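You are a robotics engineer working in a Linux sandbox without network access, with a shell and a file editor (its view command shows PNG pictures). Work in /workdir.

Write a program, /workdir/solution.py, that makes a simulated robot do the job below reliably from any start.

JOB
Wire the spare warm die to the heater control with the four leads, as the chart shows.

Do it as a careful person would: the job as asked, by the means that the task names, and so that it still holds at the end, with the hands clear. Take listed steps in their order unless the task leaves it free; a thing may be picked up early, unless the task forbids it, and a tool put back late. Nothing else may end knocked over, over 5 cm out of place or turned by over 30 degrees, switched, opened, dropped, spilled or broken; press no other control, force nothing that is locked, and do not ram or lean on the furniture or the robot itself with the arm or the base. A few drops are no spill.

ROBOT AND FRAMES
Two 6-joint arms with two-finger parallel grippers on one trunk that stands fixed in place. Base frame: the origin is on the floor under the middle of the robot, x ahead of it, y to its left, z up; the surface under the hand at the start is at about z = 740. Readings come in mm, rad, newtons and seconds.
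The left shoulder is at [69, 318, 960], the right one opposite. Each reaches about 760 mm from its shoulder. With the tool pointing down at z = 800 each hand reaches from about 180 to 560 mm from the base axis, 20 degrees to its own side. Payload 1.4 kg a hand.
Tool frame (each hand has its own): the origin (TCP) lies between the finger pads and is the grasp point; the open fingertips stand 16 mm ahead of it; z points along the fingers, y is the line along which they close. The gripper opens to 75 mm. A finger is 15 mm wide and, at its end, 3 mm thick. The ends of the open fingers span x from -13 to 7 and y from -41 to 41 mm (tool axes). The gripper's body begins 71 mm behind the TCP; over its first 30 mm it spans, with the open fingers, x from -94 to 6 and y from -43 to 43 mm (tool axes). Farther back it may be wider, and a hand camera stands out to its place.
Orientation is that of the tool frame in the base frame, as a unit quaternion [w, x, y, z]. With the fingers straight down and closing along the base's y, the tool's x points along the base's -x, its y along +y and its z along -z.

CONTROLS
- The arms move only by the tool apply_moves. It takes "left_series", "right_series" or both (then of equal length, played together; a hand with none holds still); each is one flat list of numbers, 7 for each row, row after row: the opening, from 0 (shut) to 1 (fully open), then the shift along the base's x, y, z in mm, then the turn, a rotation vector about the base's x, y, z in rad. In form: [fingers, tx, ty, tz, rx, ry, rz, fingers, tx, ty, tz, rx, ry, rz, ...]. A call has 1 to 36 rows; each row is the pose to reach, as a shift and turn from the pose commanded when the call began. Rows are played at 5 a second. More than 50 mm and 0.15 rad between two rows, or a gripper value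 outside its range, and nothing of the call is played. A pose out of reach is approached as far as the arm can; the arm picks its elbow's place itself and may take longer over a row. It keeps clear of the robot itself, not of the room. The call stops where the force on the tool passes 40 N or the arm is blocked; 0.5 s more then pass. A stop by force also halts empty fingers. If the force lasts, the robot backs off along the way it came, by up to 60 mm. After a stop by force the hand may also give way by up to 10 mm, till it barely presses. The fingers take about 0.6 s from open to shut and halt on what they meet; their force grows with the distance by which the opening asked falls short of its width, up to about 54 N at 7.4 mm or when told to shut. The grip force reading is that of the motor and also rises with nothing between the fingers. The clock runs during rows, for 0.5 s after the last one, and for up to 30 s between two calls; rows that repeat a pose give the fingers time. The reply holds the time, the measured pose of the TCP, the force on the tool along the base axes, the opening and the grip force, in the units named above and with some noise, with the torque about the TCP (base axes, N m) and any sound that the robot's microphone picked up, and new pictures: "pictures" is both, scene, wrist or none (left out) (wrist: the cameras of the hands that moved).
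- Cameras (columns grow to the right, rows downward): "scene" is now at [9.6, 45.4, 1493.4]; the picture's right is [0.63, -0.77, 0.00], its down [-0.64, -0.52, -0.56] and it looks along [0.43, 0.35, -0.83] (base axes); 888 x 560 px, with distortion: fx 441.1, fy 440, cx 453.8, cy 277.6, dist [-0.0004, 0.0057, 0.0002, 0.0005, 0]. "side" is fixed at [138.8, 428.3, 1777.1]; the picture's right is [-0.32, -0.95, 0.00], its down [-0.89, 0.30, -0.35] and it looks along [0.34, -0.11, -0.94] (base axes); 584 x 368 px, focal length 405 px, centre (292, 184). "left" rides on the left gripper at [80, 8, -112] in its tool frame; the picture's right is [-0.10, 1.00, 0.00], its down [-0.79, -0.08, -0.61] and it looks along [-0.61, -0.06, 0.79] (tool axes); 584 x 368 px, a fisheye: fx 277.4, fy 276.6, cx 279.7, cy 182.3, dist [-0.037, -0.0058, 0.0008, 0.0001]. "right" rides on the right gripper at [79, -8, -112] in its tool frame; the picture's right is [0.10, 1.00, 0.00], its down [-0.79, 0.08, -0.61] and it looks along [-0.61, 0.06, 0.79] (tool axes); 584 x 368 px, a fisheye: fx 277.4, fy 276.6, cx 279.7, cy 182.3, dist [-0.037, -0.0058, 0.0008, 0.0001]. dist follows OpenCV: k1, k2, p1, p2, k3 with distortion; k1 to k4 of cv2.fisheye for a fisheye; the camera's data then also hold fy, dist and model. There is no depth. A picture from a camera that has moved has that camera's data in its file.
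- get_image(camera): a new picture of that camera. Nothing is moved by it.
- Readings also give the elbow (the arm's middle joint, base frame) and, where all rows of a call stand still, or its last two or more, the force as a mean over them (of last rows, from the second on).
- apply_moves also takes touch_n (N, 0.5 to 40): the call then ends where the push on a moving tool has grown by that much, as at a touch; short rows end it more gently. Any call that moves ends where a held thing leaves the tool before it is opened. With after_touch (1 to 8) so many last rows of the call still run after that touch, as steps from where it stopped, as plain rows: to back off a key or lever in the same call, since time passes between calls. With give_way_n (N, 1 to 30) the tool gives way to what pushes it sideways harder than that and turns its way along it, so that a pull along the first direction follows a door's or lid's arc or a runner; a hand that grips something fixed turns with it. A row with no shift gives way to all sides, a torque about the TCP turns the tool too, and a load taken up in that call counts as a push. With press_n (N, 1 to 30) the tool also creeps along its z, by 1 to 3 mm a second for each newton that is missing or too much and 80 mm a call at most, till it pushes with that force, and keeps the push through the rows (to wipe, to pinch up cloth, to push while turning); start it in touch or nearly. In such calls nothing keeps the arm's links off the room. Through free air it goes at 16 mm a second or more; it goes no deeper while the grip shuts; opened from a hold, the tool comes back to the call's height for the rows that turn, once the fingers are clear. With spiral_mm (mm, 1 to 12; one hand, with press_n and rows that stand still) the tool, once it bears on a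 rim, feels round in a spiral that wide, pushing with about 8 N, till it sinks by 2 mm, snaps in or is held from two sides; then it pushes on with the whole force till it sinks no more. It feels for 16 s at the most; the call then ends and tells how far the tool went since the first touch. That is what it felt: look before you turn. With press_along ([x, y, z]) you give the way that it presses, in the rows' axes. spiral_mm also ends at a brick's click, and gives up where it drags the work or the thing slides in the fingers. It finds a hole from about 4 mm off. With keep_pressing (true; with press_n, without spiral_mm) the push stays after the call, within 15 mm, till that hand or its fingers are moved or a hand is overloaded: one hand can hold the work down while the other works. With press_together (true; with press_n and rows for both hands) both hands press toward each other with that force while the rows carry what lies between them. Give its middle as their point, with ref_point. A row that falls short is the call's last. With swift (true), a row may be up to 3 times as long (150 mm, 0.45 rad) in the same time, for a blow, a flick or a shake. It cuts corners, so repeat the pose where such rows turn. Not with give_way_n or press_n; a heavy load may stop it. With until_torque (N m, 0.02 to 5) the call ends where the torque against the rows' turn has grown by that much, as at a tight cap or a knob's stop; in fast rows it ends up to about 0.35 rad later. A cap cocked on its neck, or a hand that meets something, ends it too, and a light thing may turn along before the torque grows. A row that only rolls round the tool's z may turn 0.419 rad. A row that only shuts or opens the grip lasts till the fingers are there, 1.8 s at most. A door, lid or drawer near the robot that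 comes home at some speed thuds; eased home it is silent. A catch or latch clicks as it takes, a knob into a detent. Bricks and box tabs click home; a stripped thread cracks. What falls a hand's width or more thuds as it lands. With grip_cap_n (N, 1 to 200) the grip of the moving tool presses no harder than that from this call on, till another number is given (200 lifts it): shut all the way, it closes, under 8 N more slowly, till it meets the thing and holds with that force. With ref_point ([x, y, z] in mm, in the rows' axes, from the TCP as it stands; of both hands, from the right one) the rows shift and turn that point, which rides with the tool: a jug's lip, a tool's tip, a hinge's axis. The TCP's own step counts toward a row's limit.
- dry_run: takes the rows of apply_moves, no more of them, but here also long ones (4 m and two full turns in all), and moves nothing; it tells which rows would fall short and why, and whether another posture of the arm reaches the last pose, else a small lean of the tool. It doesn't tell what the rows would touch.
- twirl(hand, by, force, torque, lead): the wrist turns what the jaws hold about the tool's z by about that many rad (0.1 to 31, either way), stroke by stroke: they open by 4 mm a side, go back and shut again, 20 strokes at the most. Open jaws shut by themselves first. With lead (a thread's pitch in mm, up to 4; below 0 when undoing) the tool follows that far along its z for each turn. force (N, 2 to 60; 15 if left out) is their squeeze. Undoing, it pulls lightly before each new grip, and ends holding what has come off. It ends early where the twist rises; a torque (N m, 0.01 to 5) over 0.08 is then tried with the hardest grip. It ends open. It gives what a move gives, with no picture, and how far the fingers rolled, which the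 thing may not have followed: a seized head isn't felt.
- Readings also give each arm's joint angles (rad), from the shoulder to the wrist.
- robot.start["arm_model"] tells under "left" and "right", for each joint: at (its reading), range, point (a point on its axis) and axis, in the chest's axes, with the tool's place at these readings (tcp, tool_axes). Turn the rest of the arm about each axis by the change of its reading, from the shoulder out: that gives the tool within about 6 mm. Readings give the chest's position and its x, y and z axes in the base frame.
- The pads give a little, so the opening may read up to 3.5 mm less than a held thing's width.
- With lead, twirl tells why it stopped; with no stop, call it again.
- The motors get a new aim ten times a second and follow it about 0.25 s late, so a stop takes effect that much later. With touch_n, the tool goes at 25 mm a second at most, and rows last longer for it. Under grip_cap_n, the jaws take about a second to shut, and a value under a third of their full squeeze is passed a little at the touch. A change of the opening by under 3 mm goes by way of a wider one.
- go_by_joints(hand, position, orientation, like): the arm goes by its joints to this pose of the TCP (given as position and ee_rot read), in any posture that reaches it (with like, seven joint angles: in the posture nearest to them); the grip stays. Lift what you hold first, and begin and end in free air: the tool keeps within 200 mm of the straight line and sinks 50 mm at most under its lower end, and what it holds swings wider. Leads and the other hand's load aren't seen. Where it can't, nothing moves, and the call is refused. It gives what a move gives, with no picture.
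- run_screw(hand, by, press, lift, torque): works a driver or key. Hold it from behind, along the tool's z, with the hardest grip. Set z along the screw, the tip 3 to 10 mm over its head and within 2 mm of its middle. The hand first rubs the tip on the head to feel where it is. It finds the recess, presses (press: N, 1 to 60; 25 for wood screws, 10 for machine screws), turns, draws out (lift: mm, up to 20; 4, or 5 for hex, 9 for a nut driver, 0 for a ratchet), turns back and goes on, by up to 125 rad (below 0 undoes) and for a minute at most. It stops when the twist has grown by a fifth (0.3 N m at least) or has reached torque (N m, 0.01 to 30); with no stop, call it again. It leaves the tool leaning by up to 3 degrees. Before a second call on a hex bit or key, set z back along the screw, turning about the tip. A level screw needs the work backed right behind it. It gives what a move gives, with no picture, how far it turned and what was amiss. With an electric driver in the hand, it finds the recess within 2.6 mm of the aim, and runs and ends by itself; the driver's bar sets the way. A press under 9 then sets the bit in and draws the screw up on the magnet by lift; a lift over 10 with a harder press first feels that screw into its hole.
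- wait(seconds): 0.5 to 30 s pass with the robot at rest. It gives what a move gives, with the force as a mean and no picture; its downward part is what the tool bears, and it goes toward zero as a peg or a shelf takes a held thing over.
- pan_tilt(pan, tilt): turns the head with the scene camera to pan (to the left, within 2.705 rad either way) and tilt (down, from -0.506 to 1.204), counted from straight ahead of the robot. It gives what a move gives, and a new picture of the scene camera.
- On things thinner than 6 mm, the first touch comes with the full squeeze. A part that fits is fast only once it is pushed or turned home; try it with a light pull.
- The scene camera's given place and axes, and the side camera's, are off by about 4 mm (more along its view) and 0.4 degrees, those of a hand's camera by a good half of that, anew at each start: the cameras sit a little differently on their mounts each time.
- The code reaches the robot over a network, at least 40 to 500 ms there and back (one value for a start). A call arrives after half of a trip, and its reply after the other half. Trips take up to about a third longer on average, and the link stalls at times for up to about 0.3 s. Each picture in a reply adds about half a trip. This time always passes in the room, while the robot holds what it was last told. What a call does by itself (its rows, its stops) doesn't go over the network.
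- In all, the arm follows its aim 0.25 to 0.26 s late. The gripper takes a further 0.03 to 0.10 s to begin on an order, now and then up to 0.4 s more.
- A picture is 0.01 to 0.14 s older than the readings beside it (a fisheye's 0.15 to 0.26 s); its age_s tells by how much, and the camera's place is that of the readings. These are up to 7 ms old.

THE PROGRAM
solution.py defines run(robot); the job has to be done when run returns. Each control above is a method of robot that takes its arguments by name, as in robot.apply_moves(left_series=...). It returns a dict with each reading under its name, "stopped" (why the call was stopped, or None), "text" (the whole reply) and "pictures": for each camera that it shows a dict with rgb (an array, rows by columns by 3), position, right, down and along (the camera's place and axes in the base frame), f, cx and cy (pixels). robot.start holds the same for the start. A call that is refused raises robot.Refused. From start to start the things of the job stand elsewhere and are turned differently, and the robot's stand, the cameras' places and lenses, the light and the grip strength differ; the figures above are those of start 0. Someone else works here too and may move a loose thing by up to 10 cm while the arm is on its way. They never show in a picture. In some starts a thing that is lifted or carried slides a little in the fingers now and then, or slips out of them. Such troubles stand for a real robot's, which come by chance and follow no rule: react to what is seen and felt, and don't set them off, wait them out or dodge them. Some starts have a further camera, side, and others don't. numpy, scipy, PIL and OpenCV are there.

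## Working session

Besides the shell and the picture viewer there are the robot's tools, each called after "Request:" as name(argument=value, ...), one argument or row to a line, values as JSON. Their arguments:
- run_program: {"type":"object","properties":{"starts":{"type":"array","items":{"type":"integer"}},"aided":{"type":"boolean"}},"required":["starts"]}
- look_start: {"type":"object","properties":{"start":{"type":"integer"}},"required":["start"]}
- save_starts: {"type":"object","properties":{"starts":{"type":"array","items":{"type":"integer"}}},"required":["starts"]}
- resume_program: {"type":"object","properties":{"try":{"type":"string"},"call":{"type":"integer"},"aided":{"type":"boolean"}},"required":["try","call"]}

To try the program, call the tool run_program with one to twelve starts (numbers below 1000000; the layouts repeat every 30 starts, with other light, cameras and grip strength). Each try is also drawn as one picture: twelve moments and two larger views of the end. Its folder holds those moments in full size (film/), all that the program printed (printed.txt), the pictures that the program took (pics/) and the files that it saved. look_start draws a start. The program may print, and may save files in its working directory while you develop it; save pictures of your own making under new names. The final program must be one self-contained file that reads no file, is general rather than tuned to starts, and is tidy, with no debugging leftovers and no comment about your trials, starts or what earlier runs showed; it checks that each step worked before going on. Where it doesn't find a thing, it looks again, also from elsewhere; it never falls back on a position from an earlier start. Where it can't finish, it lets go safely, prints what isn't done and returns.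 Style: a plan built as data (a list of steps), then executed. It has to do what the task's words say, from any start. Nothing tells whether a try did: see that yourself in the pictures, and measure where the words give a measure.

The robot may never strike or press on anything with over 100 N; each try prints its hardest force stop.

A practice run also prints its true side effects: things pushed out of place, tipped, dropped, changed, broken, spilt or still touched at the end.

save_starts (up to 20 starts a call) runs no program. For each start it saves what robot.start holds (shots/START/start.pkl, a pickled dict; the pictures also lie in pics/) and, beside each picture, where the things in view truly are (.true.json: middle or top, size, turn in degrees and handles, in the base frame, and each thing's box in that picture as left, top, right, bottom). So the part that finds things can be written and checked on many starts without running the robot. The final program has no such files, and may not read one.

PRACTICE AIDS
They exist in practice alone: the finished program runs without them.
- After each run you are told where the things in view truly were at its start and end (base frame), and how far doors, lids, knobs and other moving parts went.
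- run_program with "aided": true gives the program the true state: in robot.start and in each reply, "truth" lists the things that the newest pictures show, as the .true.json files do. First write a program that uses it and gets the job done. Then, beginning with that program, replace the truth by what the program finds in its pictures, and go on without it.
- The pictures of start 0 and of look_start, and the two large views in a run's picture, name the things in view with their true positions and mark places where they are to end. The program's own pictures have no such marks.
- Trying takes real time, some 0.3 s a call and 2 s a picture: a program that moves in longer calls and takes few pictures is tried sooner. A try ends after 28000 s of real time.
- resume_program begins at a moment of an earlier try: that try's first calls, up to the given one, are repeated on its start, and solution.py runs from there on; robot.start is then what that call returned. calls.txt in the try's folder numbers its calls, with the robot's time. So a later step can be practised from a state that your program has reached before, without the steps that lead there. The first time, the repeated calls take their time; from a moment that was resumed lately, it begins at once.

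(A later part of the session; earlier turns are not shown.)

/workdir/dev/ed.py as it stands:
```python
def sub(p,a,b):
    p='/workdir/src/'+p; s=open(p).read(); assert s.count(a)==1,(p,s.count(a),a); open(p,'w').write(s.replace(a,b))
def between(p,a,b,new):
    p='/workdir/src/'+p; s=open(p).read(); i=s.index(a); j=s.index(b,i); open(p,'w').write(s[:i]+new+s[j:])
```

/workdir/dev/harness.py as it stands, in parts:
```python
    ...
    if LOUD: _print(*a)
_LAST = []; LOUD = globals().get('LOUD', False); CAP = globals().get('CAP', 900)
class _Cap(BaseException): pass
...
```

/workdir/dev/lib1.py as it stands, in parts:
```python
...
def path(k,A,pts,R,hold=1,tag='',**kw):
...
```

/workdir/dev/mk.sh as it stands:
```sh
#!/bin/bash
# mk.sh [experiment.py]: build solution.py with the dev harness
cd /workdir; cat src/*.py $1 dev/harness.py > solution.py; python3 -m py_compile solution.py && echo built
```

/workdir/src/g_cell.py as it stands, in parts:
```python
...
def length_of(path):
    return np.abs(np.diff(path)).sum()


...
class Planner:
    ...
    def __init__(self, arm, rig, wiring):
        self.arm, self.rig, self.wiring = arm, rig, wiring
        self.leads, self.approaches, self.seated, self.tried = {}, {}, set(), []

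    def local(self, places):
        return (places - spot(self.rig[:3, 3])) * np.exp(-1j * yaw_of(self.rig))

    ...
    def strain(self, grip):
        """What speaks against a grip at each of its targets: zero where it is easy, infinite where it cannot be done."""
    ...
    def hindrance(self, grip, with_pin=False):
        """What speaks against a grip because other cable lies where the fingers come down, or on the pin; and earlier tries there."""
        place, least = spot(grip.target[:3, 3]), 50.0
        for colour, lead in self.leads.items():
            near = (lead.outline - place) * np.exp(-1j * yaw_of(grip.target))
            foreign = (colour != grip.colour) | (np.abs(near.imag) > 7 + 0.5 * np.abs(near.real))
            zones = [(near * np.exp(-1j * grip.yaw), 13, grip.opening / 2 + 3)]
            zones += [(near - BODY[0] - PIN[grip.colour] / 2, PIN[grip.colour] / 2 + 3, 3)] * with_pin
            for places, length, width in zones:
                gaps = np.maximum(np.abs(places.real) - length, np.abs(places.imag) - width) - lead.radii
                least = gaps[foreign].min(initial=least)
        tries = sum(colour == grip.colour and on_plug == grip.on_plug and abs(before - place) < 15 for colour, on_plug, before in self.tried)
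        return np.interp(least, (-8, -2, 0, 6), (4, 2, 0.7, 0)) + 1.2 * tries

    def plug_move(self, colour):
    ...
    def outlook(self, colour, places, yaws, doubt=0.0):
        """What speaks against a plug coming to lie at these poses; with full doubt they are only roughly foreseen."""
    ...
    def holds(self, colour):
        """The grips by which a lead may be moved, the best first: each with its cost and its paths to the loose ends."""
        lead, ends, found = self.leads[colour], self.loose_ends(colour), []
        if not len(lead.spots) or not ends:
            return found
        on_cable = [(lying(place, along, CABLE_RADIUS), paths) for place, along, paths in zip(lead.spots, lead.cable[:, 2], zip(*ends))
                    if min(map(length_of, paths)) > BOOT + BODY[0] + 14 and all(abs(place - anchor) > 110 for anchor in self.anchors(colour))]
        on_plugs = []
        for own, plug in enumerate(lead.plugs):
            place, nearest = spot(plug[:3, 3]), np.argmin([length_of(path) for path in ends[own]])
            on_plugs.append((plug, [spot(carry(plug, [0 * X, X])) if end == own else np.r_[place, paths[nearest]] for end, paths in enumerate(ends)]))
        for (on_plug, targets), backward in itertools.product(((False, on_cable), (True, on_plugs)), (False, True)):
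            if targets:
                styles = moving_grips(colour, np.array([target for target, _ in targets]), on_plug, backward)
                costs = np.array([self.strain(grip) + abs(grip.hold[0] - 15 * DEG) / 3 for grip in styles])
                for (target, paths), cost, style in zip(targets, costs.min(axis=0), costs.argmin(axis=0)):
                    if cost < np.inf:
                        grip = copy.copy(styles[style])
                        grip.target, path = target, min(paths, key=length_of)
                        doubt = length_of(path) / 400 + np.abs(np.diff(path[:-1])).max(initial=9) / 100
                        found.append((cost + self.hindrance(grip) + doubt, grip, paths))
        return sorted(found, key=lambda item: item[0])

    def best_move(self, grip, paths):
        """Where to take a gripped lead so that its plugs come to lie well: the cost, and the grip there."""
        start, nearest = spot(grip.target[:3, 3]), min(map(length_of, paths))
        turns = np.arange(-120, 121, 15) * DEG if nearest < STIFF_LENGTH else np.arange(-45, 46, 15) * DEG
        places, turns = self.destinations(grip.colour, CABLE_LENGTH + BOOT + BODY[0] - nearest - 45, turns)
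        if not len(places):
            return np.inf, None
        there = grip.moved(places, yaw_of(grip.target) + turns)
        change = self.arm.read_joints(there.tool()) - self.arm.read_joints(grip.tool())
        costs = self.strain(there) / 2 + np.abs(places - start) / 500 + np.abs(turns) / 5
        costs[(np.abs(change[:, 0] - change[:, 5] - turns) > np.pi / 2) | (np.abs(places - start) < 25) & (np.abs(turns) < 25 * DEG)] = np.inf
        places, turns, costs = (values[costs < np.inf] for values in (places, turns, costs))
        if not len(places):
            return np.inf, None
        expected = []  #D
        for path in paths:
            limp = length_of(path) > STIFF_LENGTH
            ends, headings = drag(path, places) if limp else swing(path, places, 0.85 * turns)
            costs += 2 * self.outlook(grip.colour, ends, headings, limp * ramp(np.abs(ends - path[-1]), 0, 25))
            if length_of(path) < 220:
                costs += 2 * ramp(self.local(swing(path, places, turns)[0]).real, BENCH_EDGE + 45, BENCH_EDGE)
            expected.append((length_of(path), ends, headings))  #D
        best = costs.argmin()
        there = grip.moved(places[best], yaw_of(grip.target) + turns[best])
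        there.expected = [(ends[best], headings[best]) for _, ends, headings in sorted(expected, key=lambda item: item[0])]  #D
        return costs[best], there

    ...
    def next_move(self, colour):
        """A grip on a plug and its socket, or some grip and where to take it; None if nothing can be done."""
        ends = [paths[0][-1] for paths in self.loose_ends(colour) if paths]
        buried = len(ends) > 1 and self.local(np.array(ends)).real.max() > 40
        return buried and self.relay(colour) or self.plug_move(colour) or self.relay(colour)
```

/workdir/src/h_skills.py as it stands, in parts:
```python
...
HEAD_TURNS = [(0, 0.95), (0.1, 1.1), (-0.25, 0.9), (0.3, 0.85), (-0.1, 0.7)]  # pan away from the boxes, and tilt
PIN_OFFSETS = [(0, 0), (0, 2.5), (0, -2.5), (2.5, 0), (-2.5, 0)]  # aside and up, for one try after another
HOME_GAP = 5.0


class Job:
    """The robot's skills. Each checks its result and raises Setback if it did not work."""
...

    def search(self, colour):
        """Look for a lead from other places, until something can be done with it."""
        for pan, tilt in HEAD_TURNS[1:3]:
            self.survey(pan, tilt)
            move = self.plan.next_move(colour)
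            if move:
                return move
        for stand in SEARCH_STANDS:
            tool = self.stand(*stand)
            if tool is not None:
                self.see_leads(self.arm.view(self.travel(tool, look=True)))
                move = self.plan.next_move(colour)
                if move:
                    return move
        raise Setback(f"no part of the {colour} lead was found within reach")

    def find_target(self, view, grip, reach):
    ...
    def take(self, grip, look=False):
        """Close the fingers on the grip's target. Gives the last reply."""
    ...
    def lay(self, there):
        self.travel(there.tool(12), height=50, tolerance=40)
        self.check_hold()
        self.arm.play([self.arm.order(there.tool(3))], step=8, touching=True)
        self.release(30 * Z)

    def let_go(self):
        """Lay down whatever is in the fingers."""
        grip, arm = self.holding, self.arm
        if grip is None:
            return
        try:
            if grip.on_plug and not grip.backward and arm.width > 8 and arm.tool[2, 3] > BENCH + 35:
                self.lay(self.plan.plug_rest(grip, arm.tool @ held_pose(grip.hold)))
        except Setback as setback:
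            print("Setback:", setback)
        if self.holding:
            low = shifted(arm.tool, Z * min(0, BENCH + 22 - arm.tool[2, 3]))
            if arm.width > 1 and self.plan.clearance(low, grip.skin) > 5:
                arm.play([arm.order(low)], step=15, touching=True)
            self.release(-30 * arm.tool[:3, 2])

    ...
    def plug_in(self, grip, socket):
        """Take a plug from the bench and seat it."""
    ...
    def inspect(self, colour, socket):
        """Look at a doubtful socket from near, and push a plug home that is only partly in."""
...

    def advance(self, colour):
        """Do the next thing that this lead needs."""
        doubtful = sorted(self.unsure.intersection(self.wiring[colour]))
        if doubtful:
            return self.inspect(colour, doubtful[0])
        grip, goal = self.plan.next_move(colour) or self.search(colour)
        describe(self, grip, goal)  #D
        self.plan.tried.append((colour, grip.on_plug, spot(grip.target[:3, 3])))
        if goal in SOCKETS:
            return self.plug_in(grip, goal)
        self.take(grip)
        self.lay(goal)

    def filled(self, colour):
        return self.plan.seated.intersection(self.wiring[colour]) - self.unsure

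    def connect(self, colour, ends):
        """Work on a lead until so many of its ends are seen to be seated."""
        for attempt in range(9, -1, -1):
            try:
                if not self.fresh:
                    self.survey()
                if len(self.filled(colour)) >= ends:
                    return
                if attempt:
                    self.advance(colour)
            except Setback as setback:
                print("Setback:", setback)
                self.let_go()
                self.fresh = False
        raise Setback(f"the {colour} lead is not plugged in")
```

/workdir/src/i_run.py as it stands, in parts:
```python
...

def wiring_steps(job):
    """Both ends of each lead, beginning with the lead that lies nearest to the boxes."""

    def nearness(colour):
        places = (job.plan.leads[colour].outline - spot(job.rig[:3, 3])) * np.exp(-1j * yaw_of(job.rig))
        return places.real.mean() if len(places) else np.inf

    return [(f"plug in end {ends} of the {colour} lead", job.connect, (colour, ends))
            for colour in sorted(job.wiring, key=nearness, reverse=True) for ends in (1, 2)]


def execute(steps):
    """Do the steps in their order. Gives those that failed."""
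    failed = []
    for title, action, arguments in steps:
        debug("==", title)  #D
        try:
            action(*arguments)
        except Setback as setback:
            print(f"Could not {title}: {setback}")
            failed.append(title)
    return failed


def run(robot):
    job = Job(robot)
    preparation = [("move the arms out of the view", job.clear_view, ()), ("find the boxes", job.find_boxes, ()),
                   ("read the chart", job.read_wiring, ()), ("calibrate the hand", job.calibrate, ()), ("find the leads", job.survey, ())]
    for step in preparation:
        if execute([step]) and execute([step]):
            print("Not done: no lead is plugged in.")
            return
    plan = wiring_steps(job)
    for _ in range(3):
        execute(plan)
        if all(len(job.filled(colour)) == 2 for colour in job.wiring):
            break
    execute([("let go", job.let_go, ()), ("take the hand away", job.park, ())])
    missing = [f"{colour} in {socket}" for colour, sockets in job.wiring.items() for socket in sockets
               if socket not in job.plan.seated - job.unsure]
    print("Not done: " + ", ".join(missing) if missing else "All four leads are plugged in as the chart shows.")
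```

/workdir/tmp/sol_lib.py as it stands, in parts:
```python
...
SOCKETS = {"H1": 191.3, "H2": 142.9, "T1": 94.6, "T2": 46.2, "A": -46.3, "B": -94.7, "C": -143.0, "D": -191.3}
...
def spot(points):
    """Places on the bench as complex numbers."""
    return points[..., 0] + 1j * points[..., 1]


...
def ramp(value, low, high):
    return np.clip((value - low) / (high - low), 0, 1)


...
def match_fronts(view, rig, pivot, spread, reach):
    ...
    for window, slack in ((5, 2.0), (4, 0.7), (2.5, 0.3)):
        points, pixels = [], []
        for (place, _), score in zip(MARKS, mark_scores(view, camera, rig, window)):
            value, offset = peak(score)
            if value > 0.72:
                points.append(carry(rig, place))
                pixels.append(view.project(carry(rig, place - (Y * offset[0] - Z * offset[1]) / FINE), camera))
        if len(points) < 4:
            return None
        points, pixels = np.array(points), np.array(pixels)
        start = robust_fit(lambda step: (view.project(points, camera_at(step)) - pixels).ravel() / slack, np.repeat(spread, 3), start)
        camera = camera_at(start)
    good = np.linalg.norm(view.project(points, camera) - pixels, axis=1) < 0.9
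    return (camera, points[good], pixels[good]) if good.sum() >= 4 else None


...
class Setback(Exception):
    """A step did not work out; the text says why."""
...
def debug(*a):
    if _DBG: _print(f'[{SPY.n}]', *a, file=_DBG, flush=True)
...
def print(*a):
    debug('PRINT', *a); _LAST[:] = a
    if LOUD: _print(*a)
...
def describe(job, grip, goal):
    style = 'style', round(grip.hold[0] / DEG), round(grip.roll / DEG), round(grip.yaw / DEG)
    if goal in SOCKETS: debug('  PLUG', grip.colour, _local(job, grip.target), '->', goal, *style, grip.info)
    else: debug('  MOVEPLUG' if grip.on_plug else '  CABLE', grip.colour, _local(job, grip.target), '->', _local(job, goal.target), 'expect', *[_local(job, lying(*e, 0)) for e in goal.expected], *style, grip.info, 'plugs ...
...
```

View /workdir/tmp/a.png

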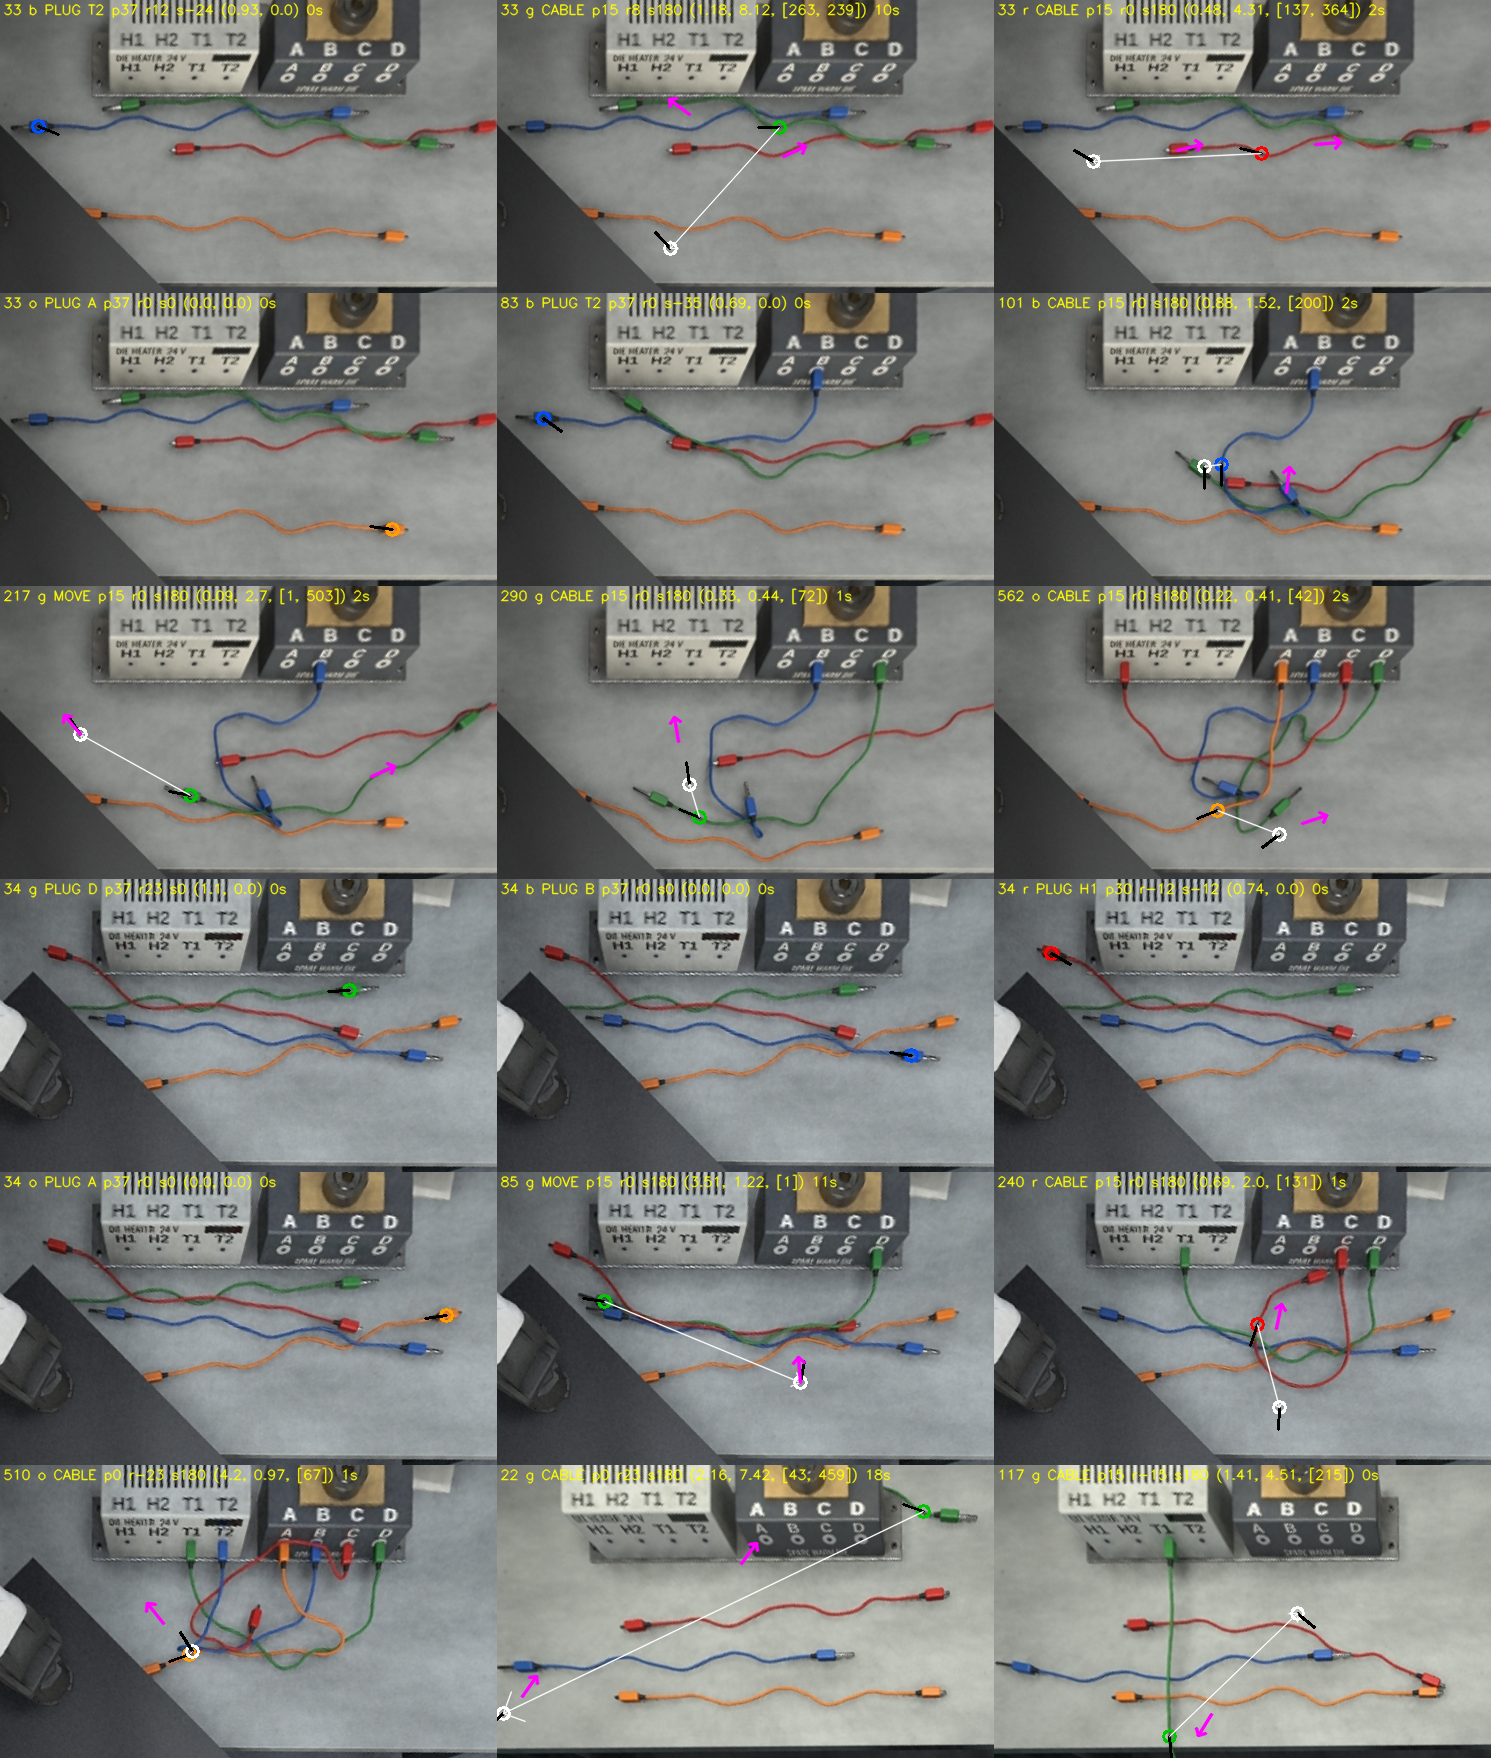

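```bash
cd /workdir && PYTHONPATH=dev python3 - <<'E'
from ed import *
sub('g_cell.py','''        self.leads, self.approaches, self.seated, self.tried = {}, {}, set(), []
''','''        self.leads, self.approaches, self.seated, self.tried = {}, {}, set(), []
        self.daring = np.inf  # how much hindrance is put up with
''')
sub('g_cell.py','''        return np.interp(least, (-8, -2, 0, 6), (4, 2, 0.7, 0)) + 1.2 * tries
''','''        hindrance = np.interp(least, (-8, -2, 0, 6), (5, 2.5, 0.8, 0)) + 1.2 * tries
        return hindrance if hindrance < self.daring else np.inf
''')
sub('g_cell.py','''                    if cost < np.inf:
                        grip = copy.copy(styles[style])
                        grip.target, path = target, min(paths, key=length_of)
                        doubt = length_of(path) / 400 + np.abs(np.diff(path[:-1])).max(initial=9) / 100
                        found.append((cost + self.hindrance(grip) + doubt, grip, paths))
        return sorted(found, key=lambda item: item[0])''','''                    grip = copy.copy(styles[style])
                    grip.target, path = target, min(paths, key=length_of)
                    doubt = length_of(path) / 400 + np.abs(np.diff(path[:-1])).max(initial=9) / 100
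                    found.append((cost + self.hindrance(grip) + doubt, grip, paths))
        return sorted((item for item in found if item[0] < np.inf), key=lambda item: item[0])''')
sub('g_cell.py','''        costs = self.strain(there) / 2 + np.abs(places - start) / 500 + np.abs(turns) / 5
''','''        line = self.local(np.linspace(start, places, 20))
        costs = (self.strain(there) / 2 + np.abs(places - start) / 400 + np.abs(turns) / 5
                 + 3 * ((line.real > 0) & (np.abs(line.imag) < 255))[2:].any(axis=0))
''')
sub('g_cell.py','''            costs += 2 * self.outlook(grip.colour, ends, headings, limp * ramp(np.abs(ends - path[-1]), 0, 25))
''','''            pushed = limp * np.maximum(((places - start) * np.exp(-1j * np.angle(path[-1] - start))).real, 0)
            costs += 2 * self.outlook(grip.colour, ends, headings, limp * ramp(np.abs(ends - path[-1]), 0, 25)) + pushed / length_of(path) * 1.5
''')
between('h_skills.py','    def search(self, colour):','        for pan, tilt in HEAD_TURNS[1:3]','''    def search(self, colour):
        """Look for a lead from other places, until something can be done with it."""
        if self.plan.daring < DARINGS[-1]:
            raise Setback(f"the {colour} lead offers no clear grip now")
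''')
sub('h_skills.py','HOME_GAP = 5.0\n','HOME_GAP = 5.0\nDARINGS = (1.6, 1.6, 3.2, 9, 9)  # for one round through the leads after another\nMOST_MOVES = 60\n')
between('h_skills.py','    def connect(','            try:','''    def connect(self, colour, ends, daring):
        """Work on a lead until so many of its ends are seen to be seated."""
        self.plan.daring = daring
        for attempt in range(6, -1, -1):
''')
between('h_skills.py','                if attempt:','            except Setback as setback:\n                print("Setback:", setback)\n                self.let_go()','''                if not attempt or len(self.plan.tried) >= MOST_MOVES or not self.advance(colour):
                    break
''')
between('h_skills.py','    def advance(','    def filled','''    def advance(self, colour):
        """Do the next thing that this lead needs. Tells whether anything could be done."""
        doubtful = sorted(self.unsure.intersection(self.wiring[colour]))
        if doubtful:
            self.inspect(colour, doubtful[0])
            return True
        move = self.plan.next_move(colour) or self.plan.daring == DARINGS[-1] and self.search(colour)
        if not move:
            return False
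        grip, goal = move
        describe(self, grip, goal)  #D
        self.plan.tried.append((colour, grip.on_plug, spot(grip.target[:3, 3])))
        if goal in SOCKETS:
            self.plug_in(grip, goal)
        else:
            self.take(grip)
            self.lay(goal)
        return True

''')
sub('h_skills.py','''        if self.plan.daring < DARINGS[-1]:
            raise Setback(f"the {colour} lead offers no clear grip now")
''','')
sub('h_skills.py','''        raise Setback(f"no part of the {colour} lead was found within reach")
''','''        return None
''')
sub('h_skills.py','''raise Setback(f"the {colour} lead is not plugged in")''','''raise Setback("it is put off")''')
between('i_run.py','def wiring_steps','def execute','''def wiring_steps(job):
    """Both ends of each lead, beginning with the lead that lies nearest to the boxes. Later rounds see to what had to be put off."""

    def nearness(colour):
        places = job.plan.local(job.plan.leads[colour].outline)
        return places.real.mean() if len(places) else np.inf

    return [(f"plug in the {colour} lead", job.connect, (colour, daring))
            for daring in DARINGS for colour in sorted(job.wiring, key=nearness, reverse=True)]


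''')
between('i_run.py','    plan = wiring_steps','    missing','''    execute(wiring_steps(job) + [("let go", job.let_go, ()), ("take the hand away", job.park, ())])
''')
sub('i_run.py','        debug("==", title)  #D\n','')
sub('h_skills.py','def connect(self, colour, ends, daring):','def connect(self, colour, daring):')
sub('h_skills.py','until so many of its ends are seen','until both its ends are seen')
sub('h_skills.py','>= ends:','== 2:')
sub('h_skills.py','range(6, -1, -1)','range(8, -1, -1)')
E
sed -n '/def connect/,$p' src/h_skills.py; python3 dev/replan.py 021_start19 33:g 33:r 101:b 217:g 021_start15 85:g 240:r 510:o 019_start2 22:g 117:g
```

```text
    def connect(self, colour, daring):
        """Work on a lead until both its ends are seen to be seated."""
        self.plan.daring = daring
        for attempt in range(8, -1, -1):
            try:
                if not self.fresh:
                    self.survey()
                if len(self.filled(colour)) == 2:
                    return
                if not attempt or len(self.plan.tried) >= MOST_MOVES or not self.advance(colour):
                    break
            except Setback as setback:
                print("Setback:", setback)
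                self.let_go()
                self.fresh = False
        raise Setback("it is put off")
```

View /workdir/tmp/a.png

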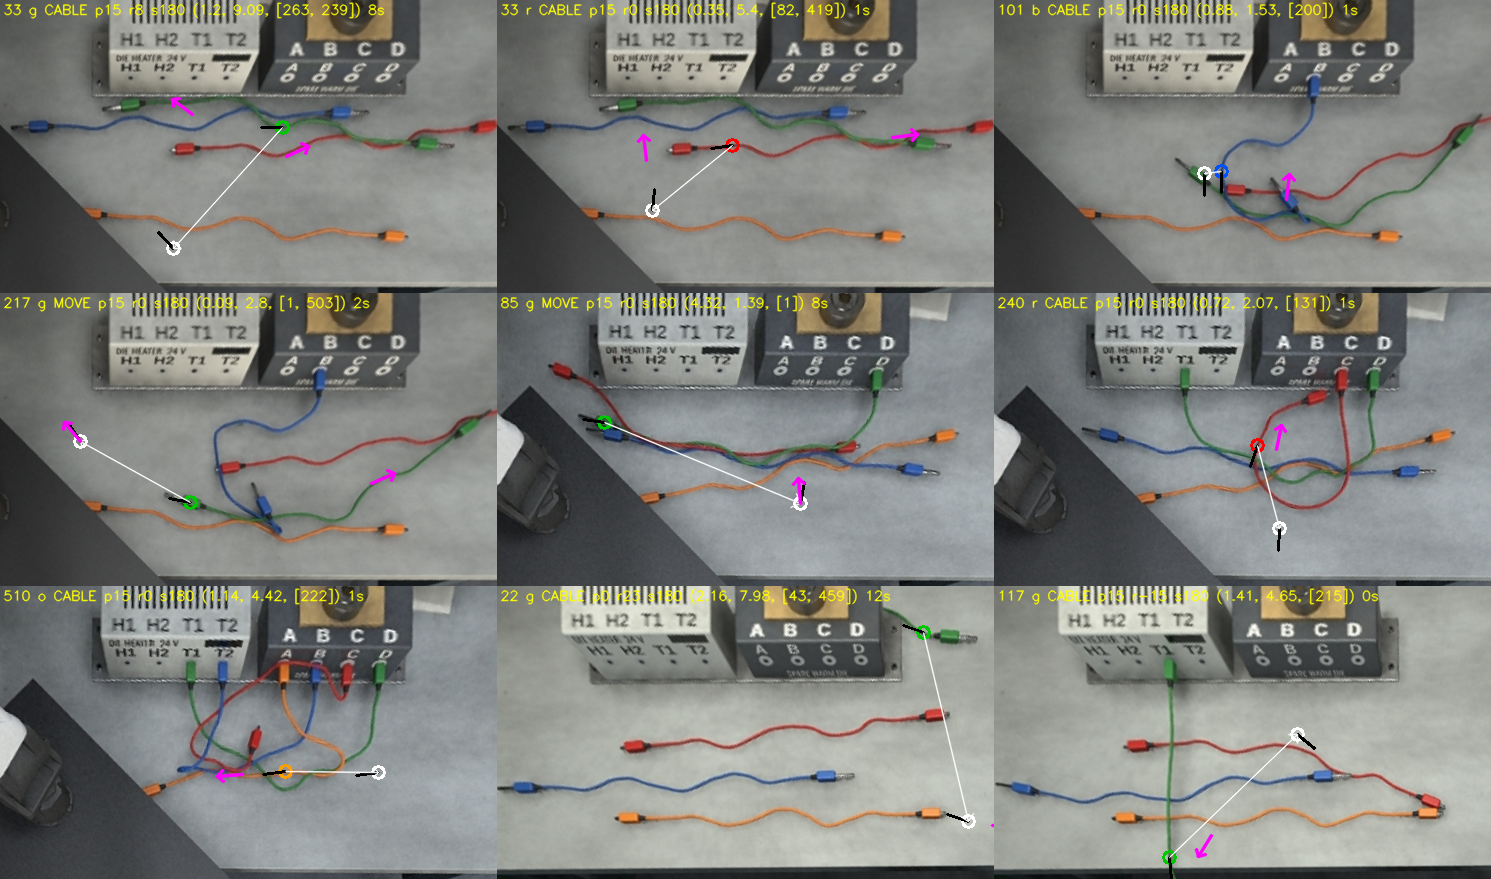

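```bash
cd /workdir && PYTHONPATH=dev python3 - <<'E'
from ed import *
sub('g_cell.py','''            costs += 2 * self.outlook(grip.colour, ends, headings, limp * ramp(np.abs(ends - path[-1]), 0, 25)) + pushed / length_of(path) * 1.5
''','''            doubt = ramp(np.abs(ends - path[-1]), 0, 25) if limp else length_of(path) / 200
            costs += 2 * self.outlook(grip.colour, ends, headings, doubt) + 1.5 * pushed / length_of(path)
''')
E
sed -i "s/CAP = globals().get('CAP', 900)/CAP = globals().get('CAP', 700)/" dev/harness.py; dev/mk.sh
```

```text
built
```

Request:
run_program(
  starts=[15,19],
  aided=true,
)

```text
start 15: the program ran to its end; ended at 1297 s after 701 calls; force stops 2, the hardest at 40 N; side effects: hl red lead a is still touched; picture: runs/023_start15/film.png
truly, at the start (base frame, mm): red lead middle [341.0, 284.0, 746.0]; red plug middle [236.0, 496.0, 747.0], turned 148.0 degrees; red plug middle [477.0, 81.0, 747.0], turned 125.0 degrees; orange lead middle [398.0, 112.0, 743.0]; orange plug middle [197.0, 242.0, 747.0], turned 169.0 degrees; orange plug middle [599.0, -17.0, 747.0], turned -63.0 degrees; green lead middle [346.0, 286.0, 743.0]; green plug middle [158.0, 450.0, 747.0], turned 129.0 degrees; green plug middle [534.0, 121.0, 747.0], turned -38.0 degrees; blue lead middle [380.0, 170.0, 744.0]; blue plug middle [220.0, 363.0, 747.0], turned 98.0 degrees; blue plug middle [533.0, -28.0, 747.0], turned -51.0 degrees; wiring chart middle [687.0, 336.0, 903.0], turned -54.0 degrees
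truly, at the end (base frame, mm): red lead middle [382.0, 65.0, 759.0]; red plug middle [432.0, -27.0, 748.0], turned -4.0 degrees; red plug middle [521.0, 150.0, 785.0], turned 131.0 degrees; orange lead middle [388.0, 50.0, 756.0]; orange plug middle [297.0, 93.0, 747.0], turned 134.0 degrees; orange plug middle [451.0, 215.0, 785.0], turned -53.0 degrees; green lead middle [375.0, 151.0, 761.0]; green plug middle [360.0, 323.0, 785.0], turned 116.0 degrees; green plug middle [562.0, 124.0, 785.0], turned 153.0 degrees; blue lead middle [361.0, 155.0, 766.0]; blue plug middle [395.0, 290.0, 785.0], turned -36.0 degrees; blue plug middle [494.0, 191.0, 785.0], turned 153.0 degrees; wiring chart middle [687.0, 336.0, 903.0], turned -54.0 degrees
CAPPED calls 701 cpu 83

start 19: the program ran to its end; ended at 1302 s after 701 calls; force stops 3, the hardest at 40 N; side effects: none; picture: runs/023_start19/film.png
truly, at the start (base frame, mm): red lead middle [544.0, 41.0, 743.0]; red plug middle [367.0, 201.0, 747.0], turned 155.0 degrees; red plug middle [728.0, -111.0, 747.0], turned -57.0 degrees; orange lead middle [346.0, 50.0, 743.0]; orange plug middle [190.0, 232.0, 747.0], turned 158.0 degrees; orange plug middle [503.0, -131.0, 747.0], turned -88.0 degrees; green lead middle [507.0, 131.0, 745.0]; green plug middle [346.0, 317.0, 747.0], turned 118.0 degrees; green plug middle [649.0, -72.0, 747.0], turned -49.0 degrees; blue lead middle [406.0, 229.0, 743.0]; blue plug middle [221.0, 396.0, 747.0], turned 113.0 degrees; blue plug middle [589.0, 60.0, 747.0], turned -24.0 degrees; wiring chart middle [645.0, 397.0, 903.0], turned -51.0 degrees
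truly, at the end (base frame, mm): red lead middle [408.0, 132.0, 764.0]; red plug middle [357.0, 314.0, 785.0], turned 96.0 degrees; red plug middle [592.0, 80.0, 785.0], turned 135.0 degrees; orange lead middle [434.0, 12.0, 755.0]; orange plug middle [333.0, 98.0, 747.0], turned 171.0 degrees; orange plug middle [523.0, 146.0, 785.0], turned 5.0 degrees; green lead middle [460.0, 66.0, 759.0]; green plug middle [432.0, 253.0, 785.0], turned -62.0 degrees; green plug middle [633.0, 53.0, 785.0], turned 136.0 degrees; blue lead middle [424.0, 75.0, 762.0]; blue plug middle [565.0, 121.0, 785.0], turned 168.0 degrees
CAPPED calls 701 cpu 91
```

```bash
cd /workdir; python3 dev/sum.py 023; python3 dev/maps.py 023_start19 0 700 4
```

```text
023_start15 34:P g>D 34:risk10 * 64:P g>T1 * 98:P r>H1 103:STOP  stopped in row 4 (left hand): the force on the tool passed  roll35 104:<<the red plug does not sit well in the fingers>> 106:STOP  stopped in row 2 (left hand): the force on the tool passed  110:M r 125:<<Could not plug in the red lead: it is put off>> 125:P b>B 125:risk12 * 161:P b>T2 165:OOR 168:<<the blue lead is not properly in the fingers>> 174:C b 188:risk11 194:P b>T2 194:risk13 * 228:P o>A * 258:C o 258:risk12 276:C o 276:risk14 282:OOR 283:<<the arm did not get where it was sent>> 287:C o 287:risk13 295:OOR 296:<<the arm did not get where it was sent>> 300:C o 300:risk14 307:OOR 308:<<the arm did not get where it was sent>> 312:C o 312:risk14 320:OOR 321:<<the arm did not get where it was sent>> 325:C o 325:risk14 333:OOR 334:<<the arm did not get where it was sent>> 338:C o 338:risk11 345:OOR 346:<<the arm did not get where it was sent>> 350:<<Could not plug in the orange lead: it is put off>> 350:C r 350:risk14 368:C r 495:<<Could not plug in the red lead: it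 is put off>> 495:M o 502:OOR 503:<<the arm did not get where it was sent>> 507:M o 514:OOR 515:<<the arm did not get where it was sent>> 519:C o 519:risk13 538:risk10 543:P o>H2 546:<<there is no room for the hand at the orange lead>> 550:P o>H2 554:<<there is no room for the hand at the orange lead>> 558:C o 558:risk13 580:P o>H2 583:<<there is no room for the hand at the orange lead>> 585:OOR 586:<<the arm did not get where it was sent>> 589:<<Could not plug in the orange lead: it is put off>> 589:P r>C 589:risk13 * 625:P r>H1 roll35 632:<<the red plug does not sit well in the fingers>> 639:C r 656:P r>H1 656:risk12 663:<<the red lead is not properly in the fingers>> 666:risk11 670:P r>H1 670:risk12 672:OOR 673:<<the arm did not get where it was sent

023_start19 33:P b>T2 44:slid2.7 * 121:C b 133:OOR 135:risk14 143:OOR 144:<<the arm did not get where it was sent>> 148:C b 148:risk12 164:P b>B 164:risk13 * 198:P g>T1 204:STOP  stopped in row 4 (left hand): the force on the tool passed  205:<<the green plug does not sit well in the fingers>> 207:STOP  stopped in row 1 (left hand): the force on the tool passed  208:OOR 212:P g>D 218:<<there is no room for the hand at the green lead>> 218:risk114 220:STOP  stopped in row 9 (left hand): the force on the tool passed  220:<<the arm did not get where it was sent>> 220:risk100 225:C g 243:P g>T1 * 281:C g 293:risk12 297:P g>D 297:risk13 roll-15 * 329:M r 329:risk10 348:P r>H1 * 375:C r 375:risk10 387:risk96 392:P r>C 392:risk13 roll-5 * 421:P o>A 421:risk14 * 454:C o 454:risk12 469:SLIP 469:<<the arm did not get where it was sent>> 473:M o 481:OOR 482:<<the arm did not get where it was sent>> 486:C o 486:risk12 493:OOR 494:<<the arm did not get where it was sent>> 498:C o 498:risk13 505:OOR 506:<<the arm did not get where it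 was sent>> 510:C o 510:risk14 517:OOR 518:<<the arm did not get where it was sent>> 522:M o 530:OOR 531:<<the arm did not get where it was sent>> 535:<<Could not plug in the orange lead: it is put off>> 535:C o 535:risk13 542:OOR 543:<<the arm did not get where it was sent>> 547:C o 547:risk13 554:OOR 555:<<the arm did not get where it was sent>> 559:C o 559:risk14 566:OOR 567:<<the arm did not get where it was sent>> 571:C o 571:risk10 578:OOR 579:<<the arm did not get where it was sent>> 583:C o 583:risk10 590:OOR 591:<<the arm did not get where it was sent>> 594:C o 601:OOR 602:<<the arm did not get where it was sent>> 605:C o 605:risk11 612:OOR 613:<<the arm did not get where it was sent>> 617:C o 617:risk11 624:OOR 625:<<the arm did not get where it was sent>> 
```

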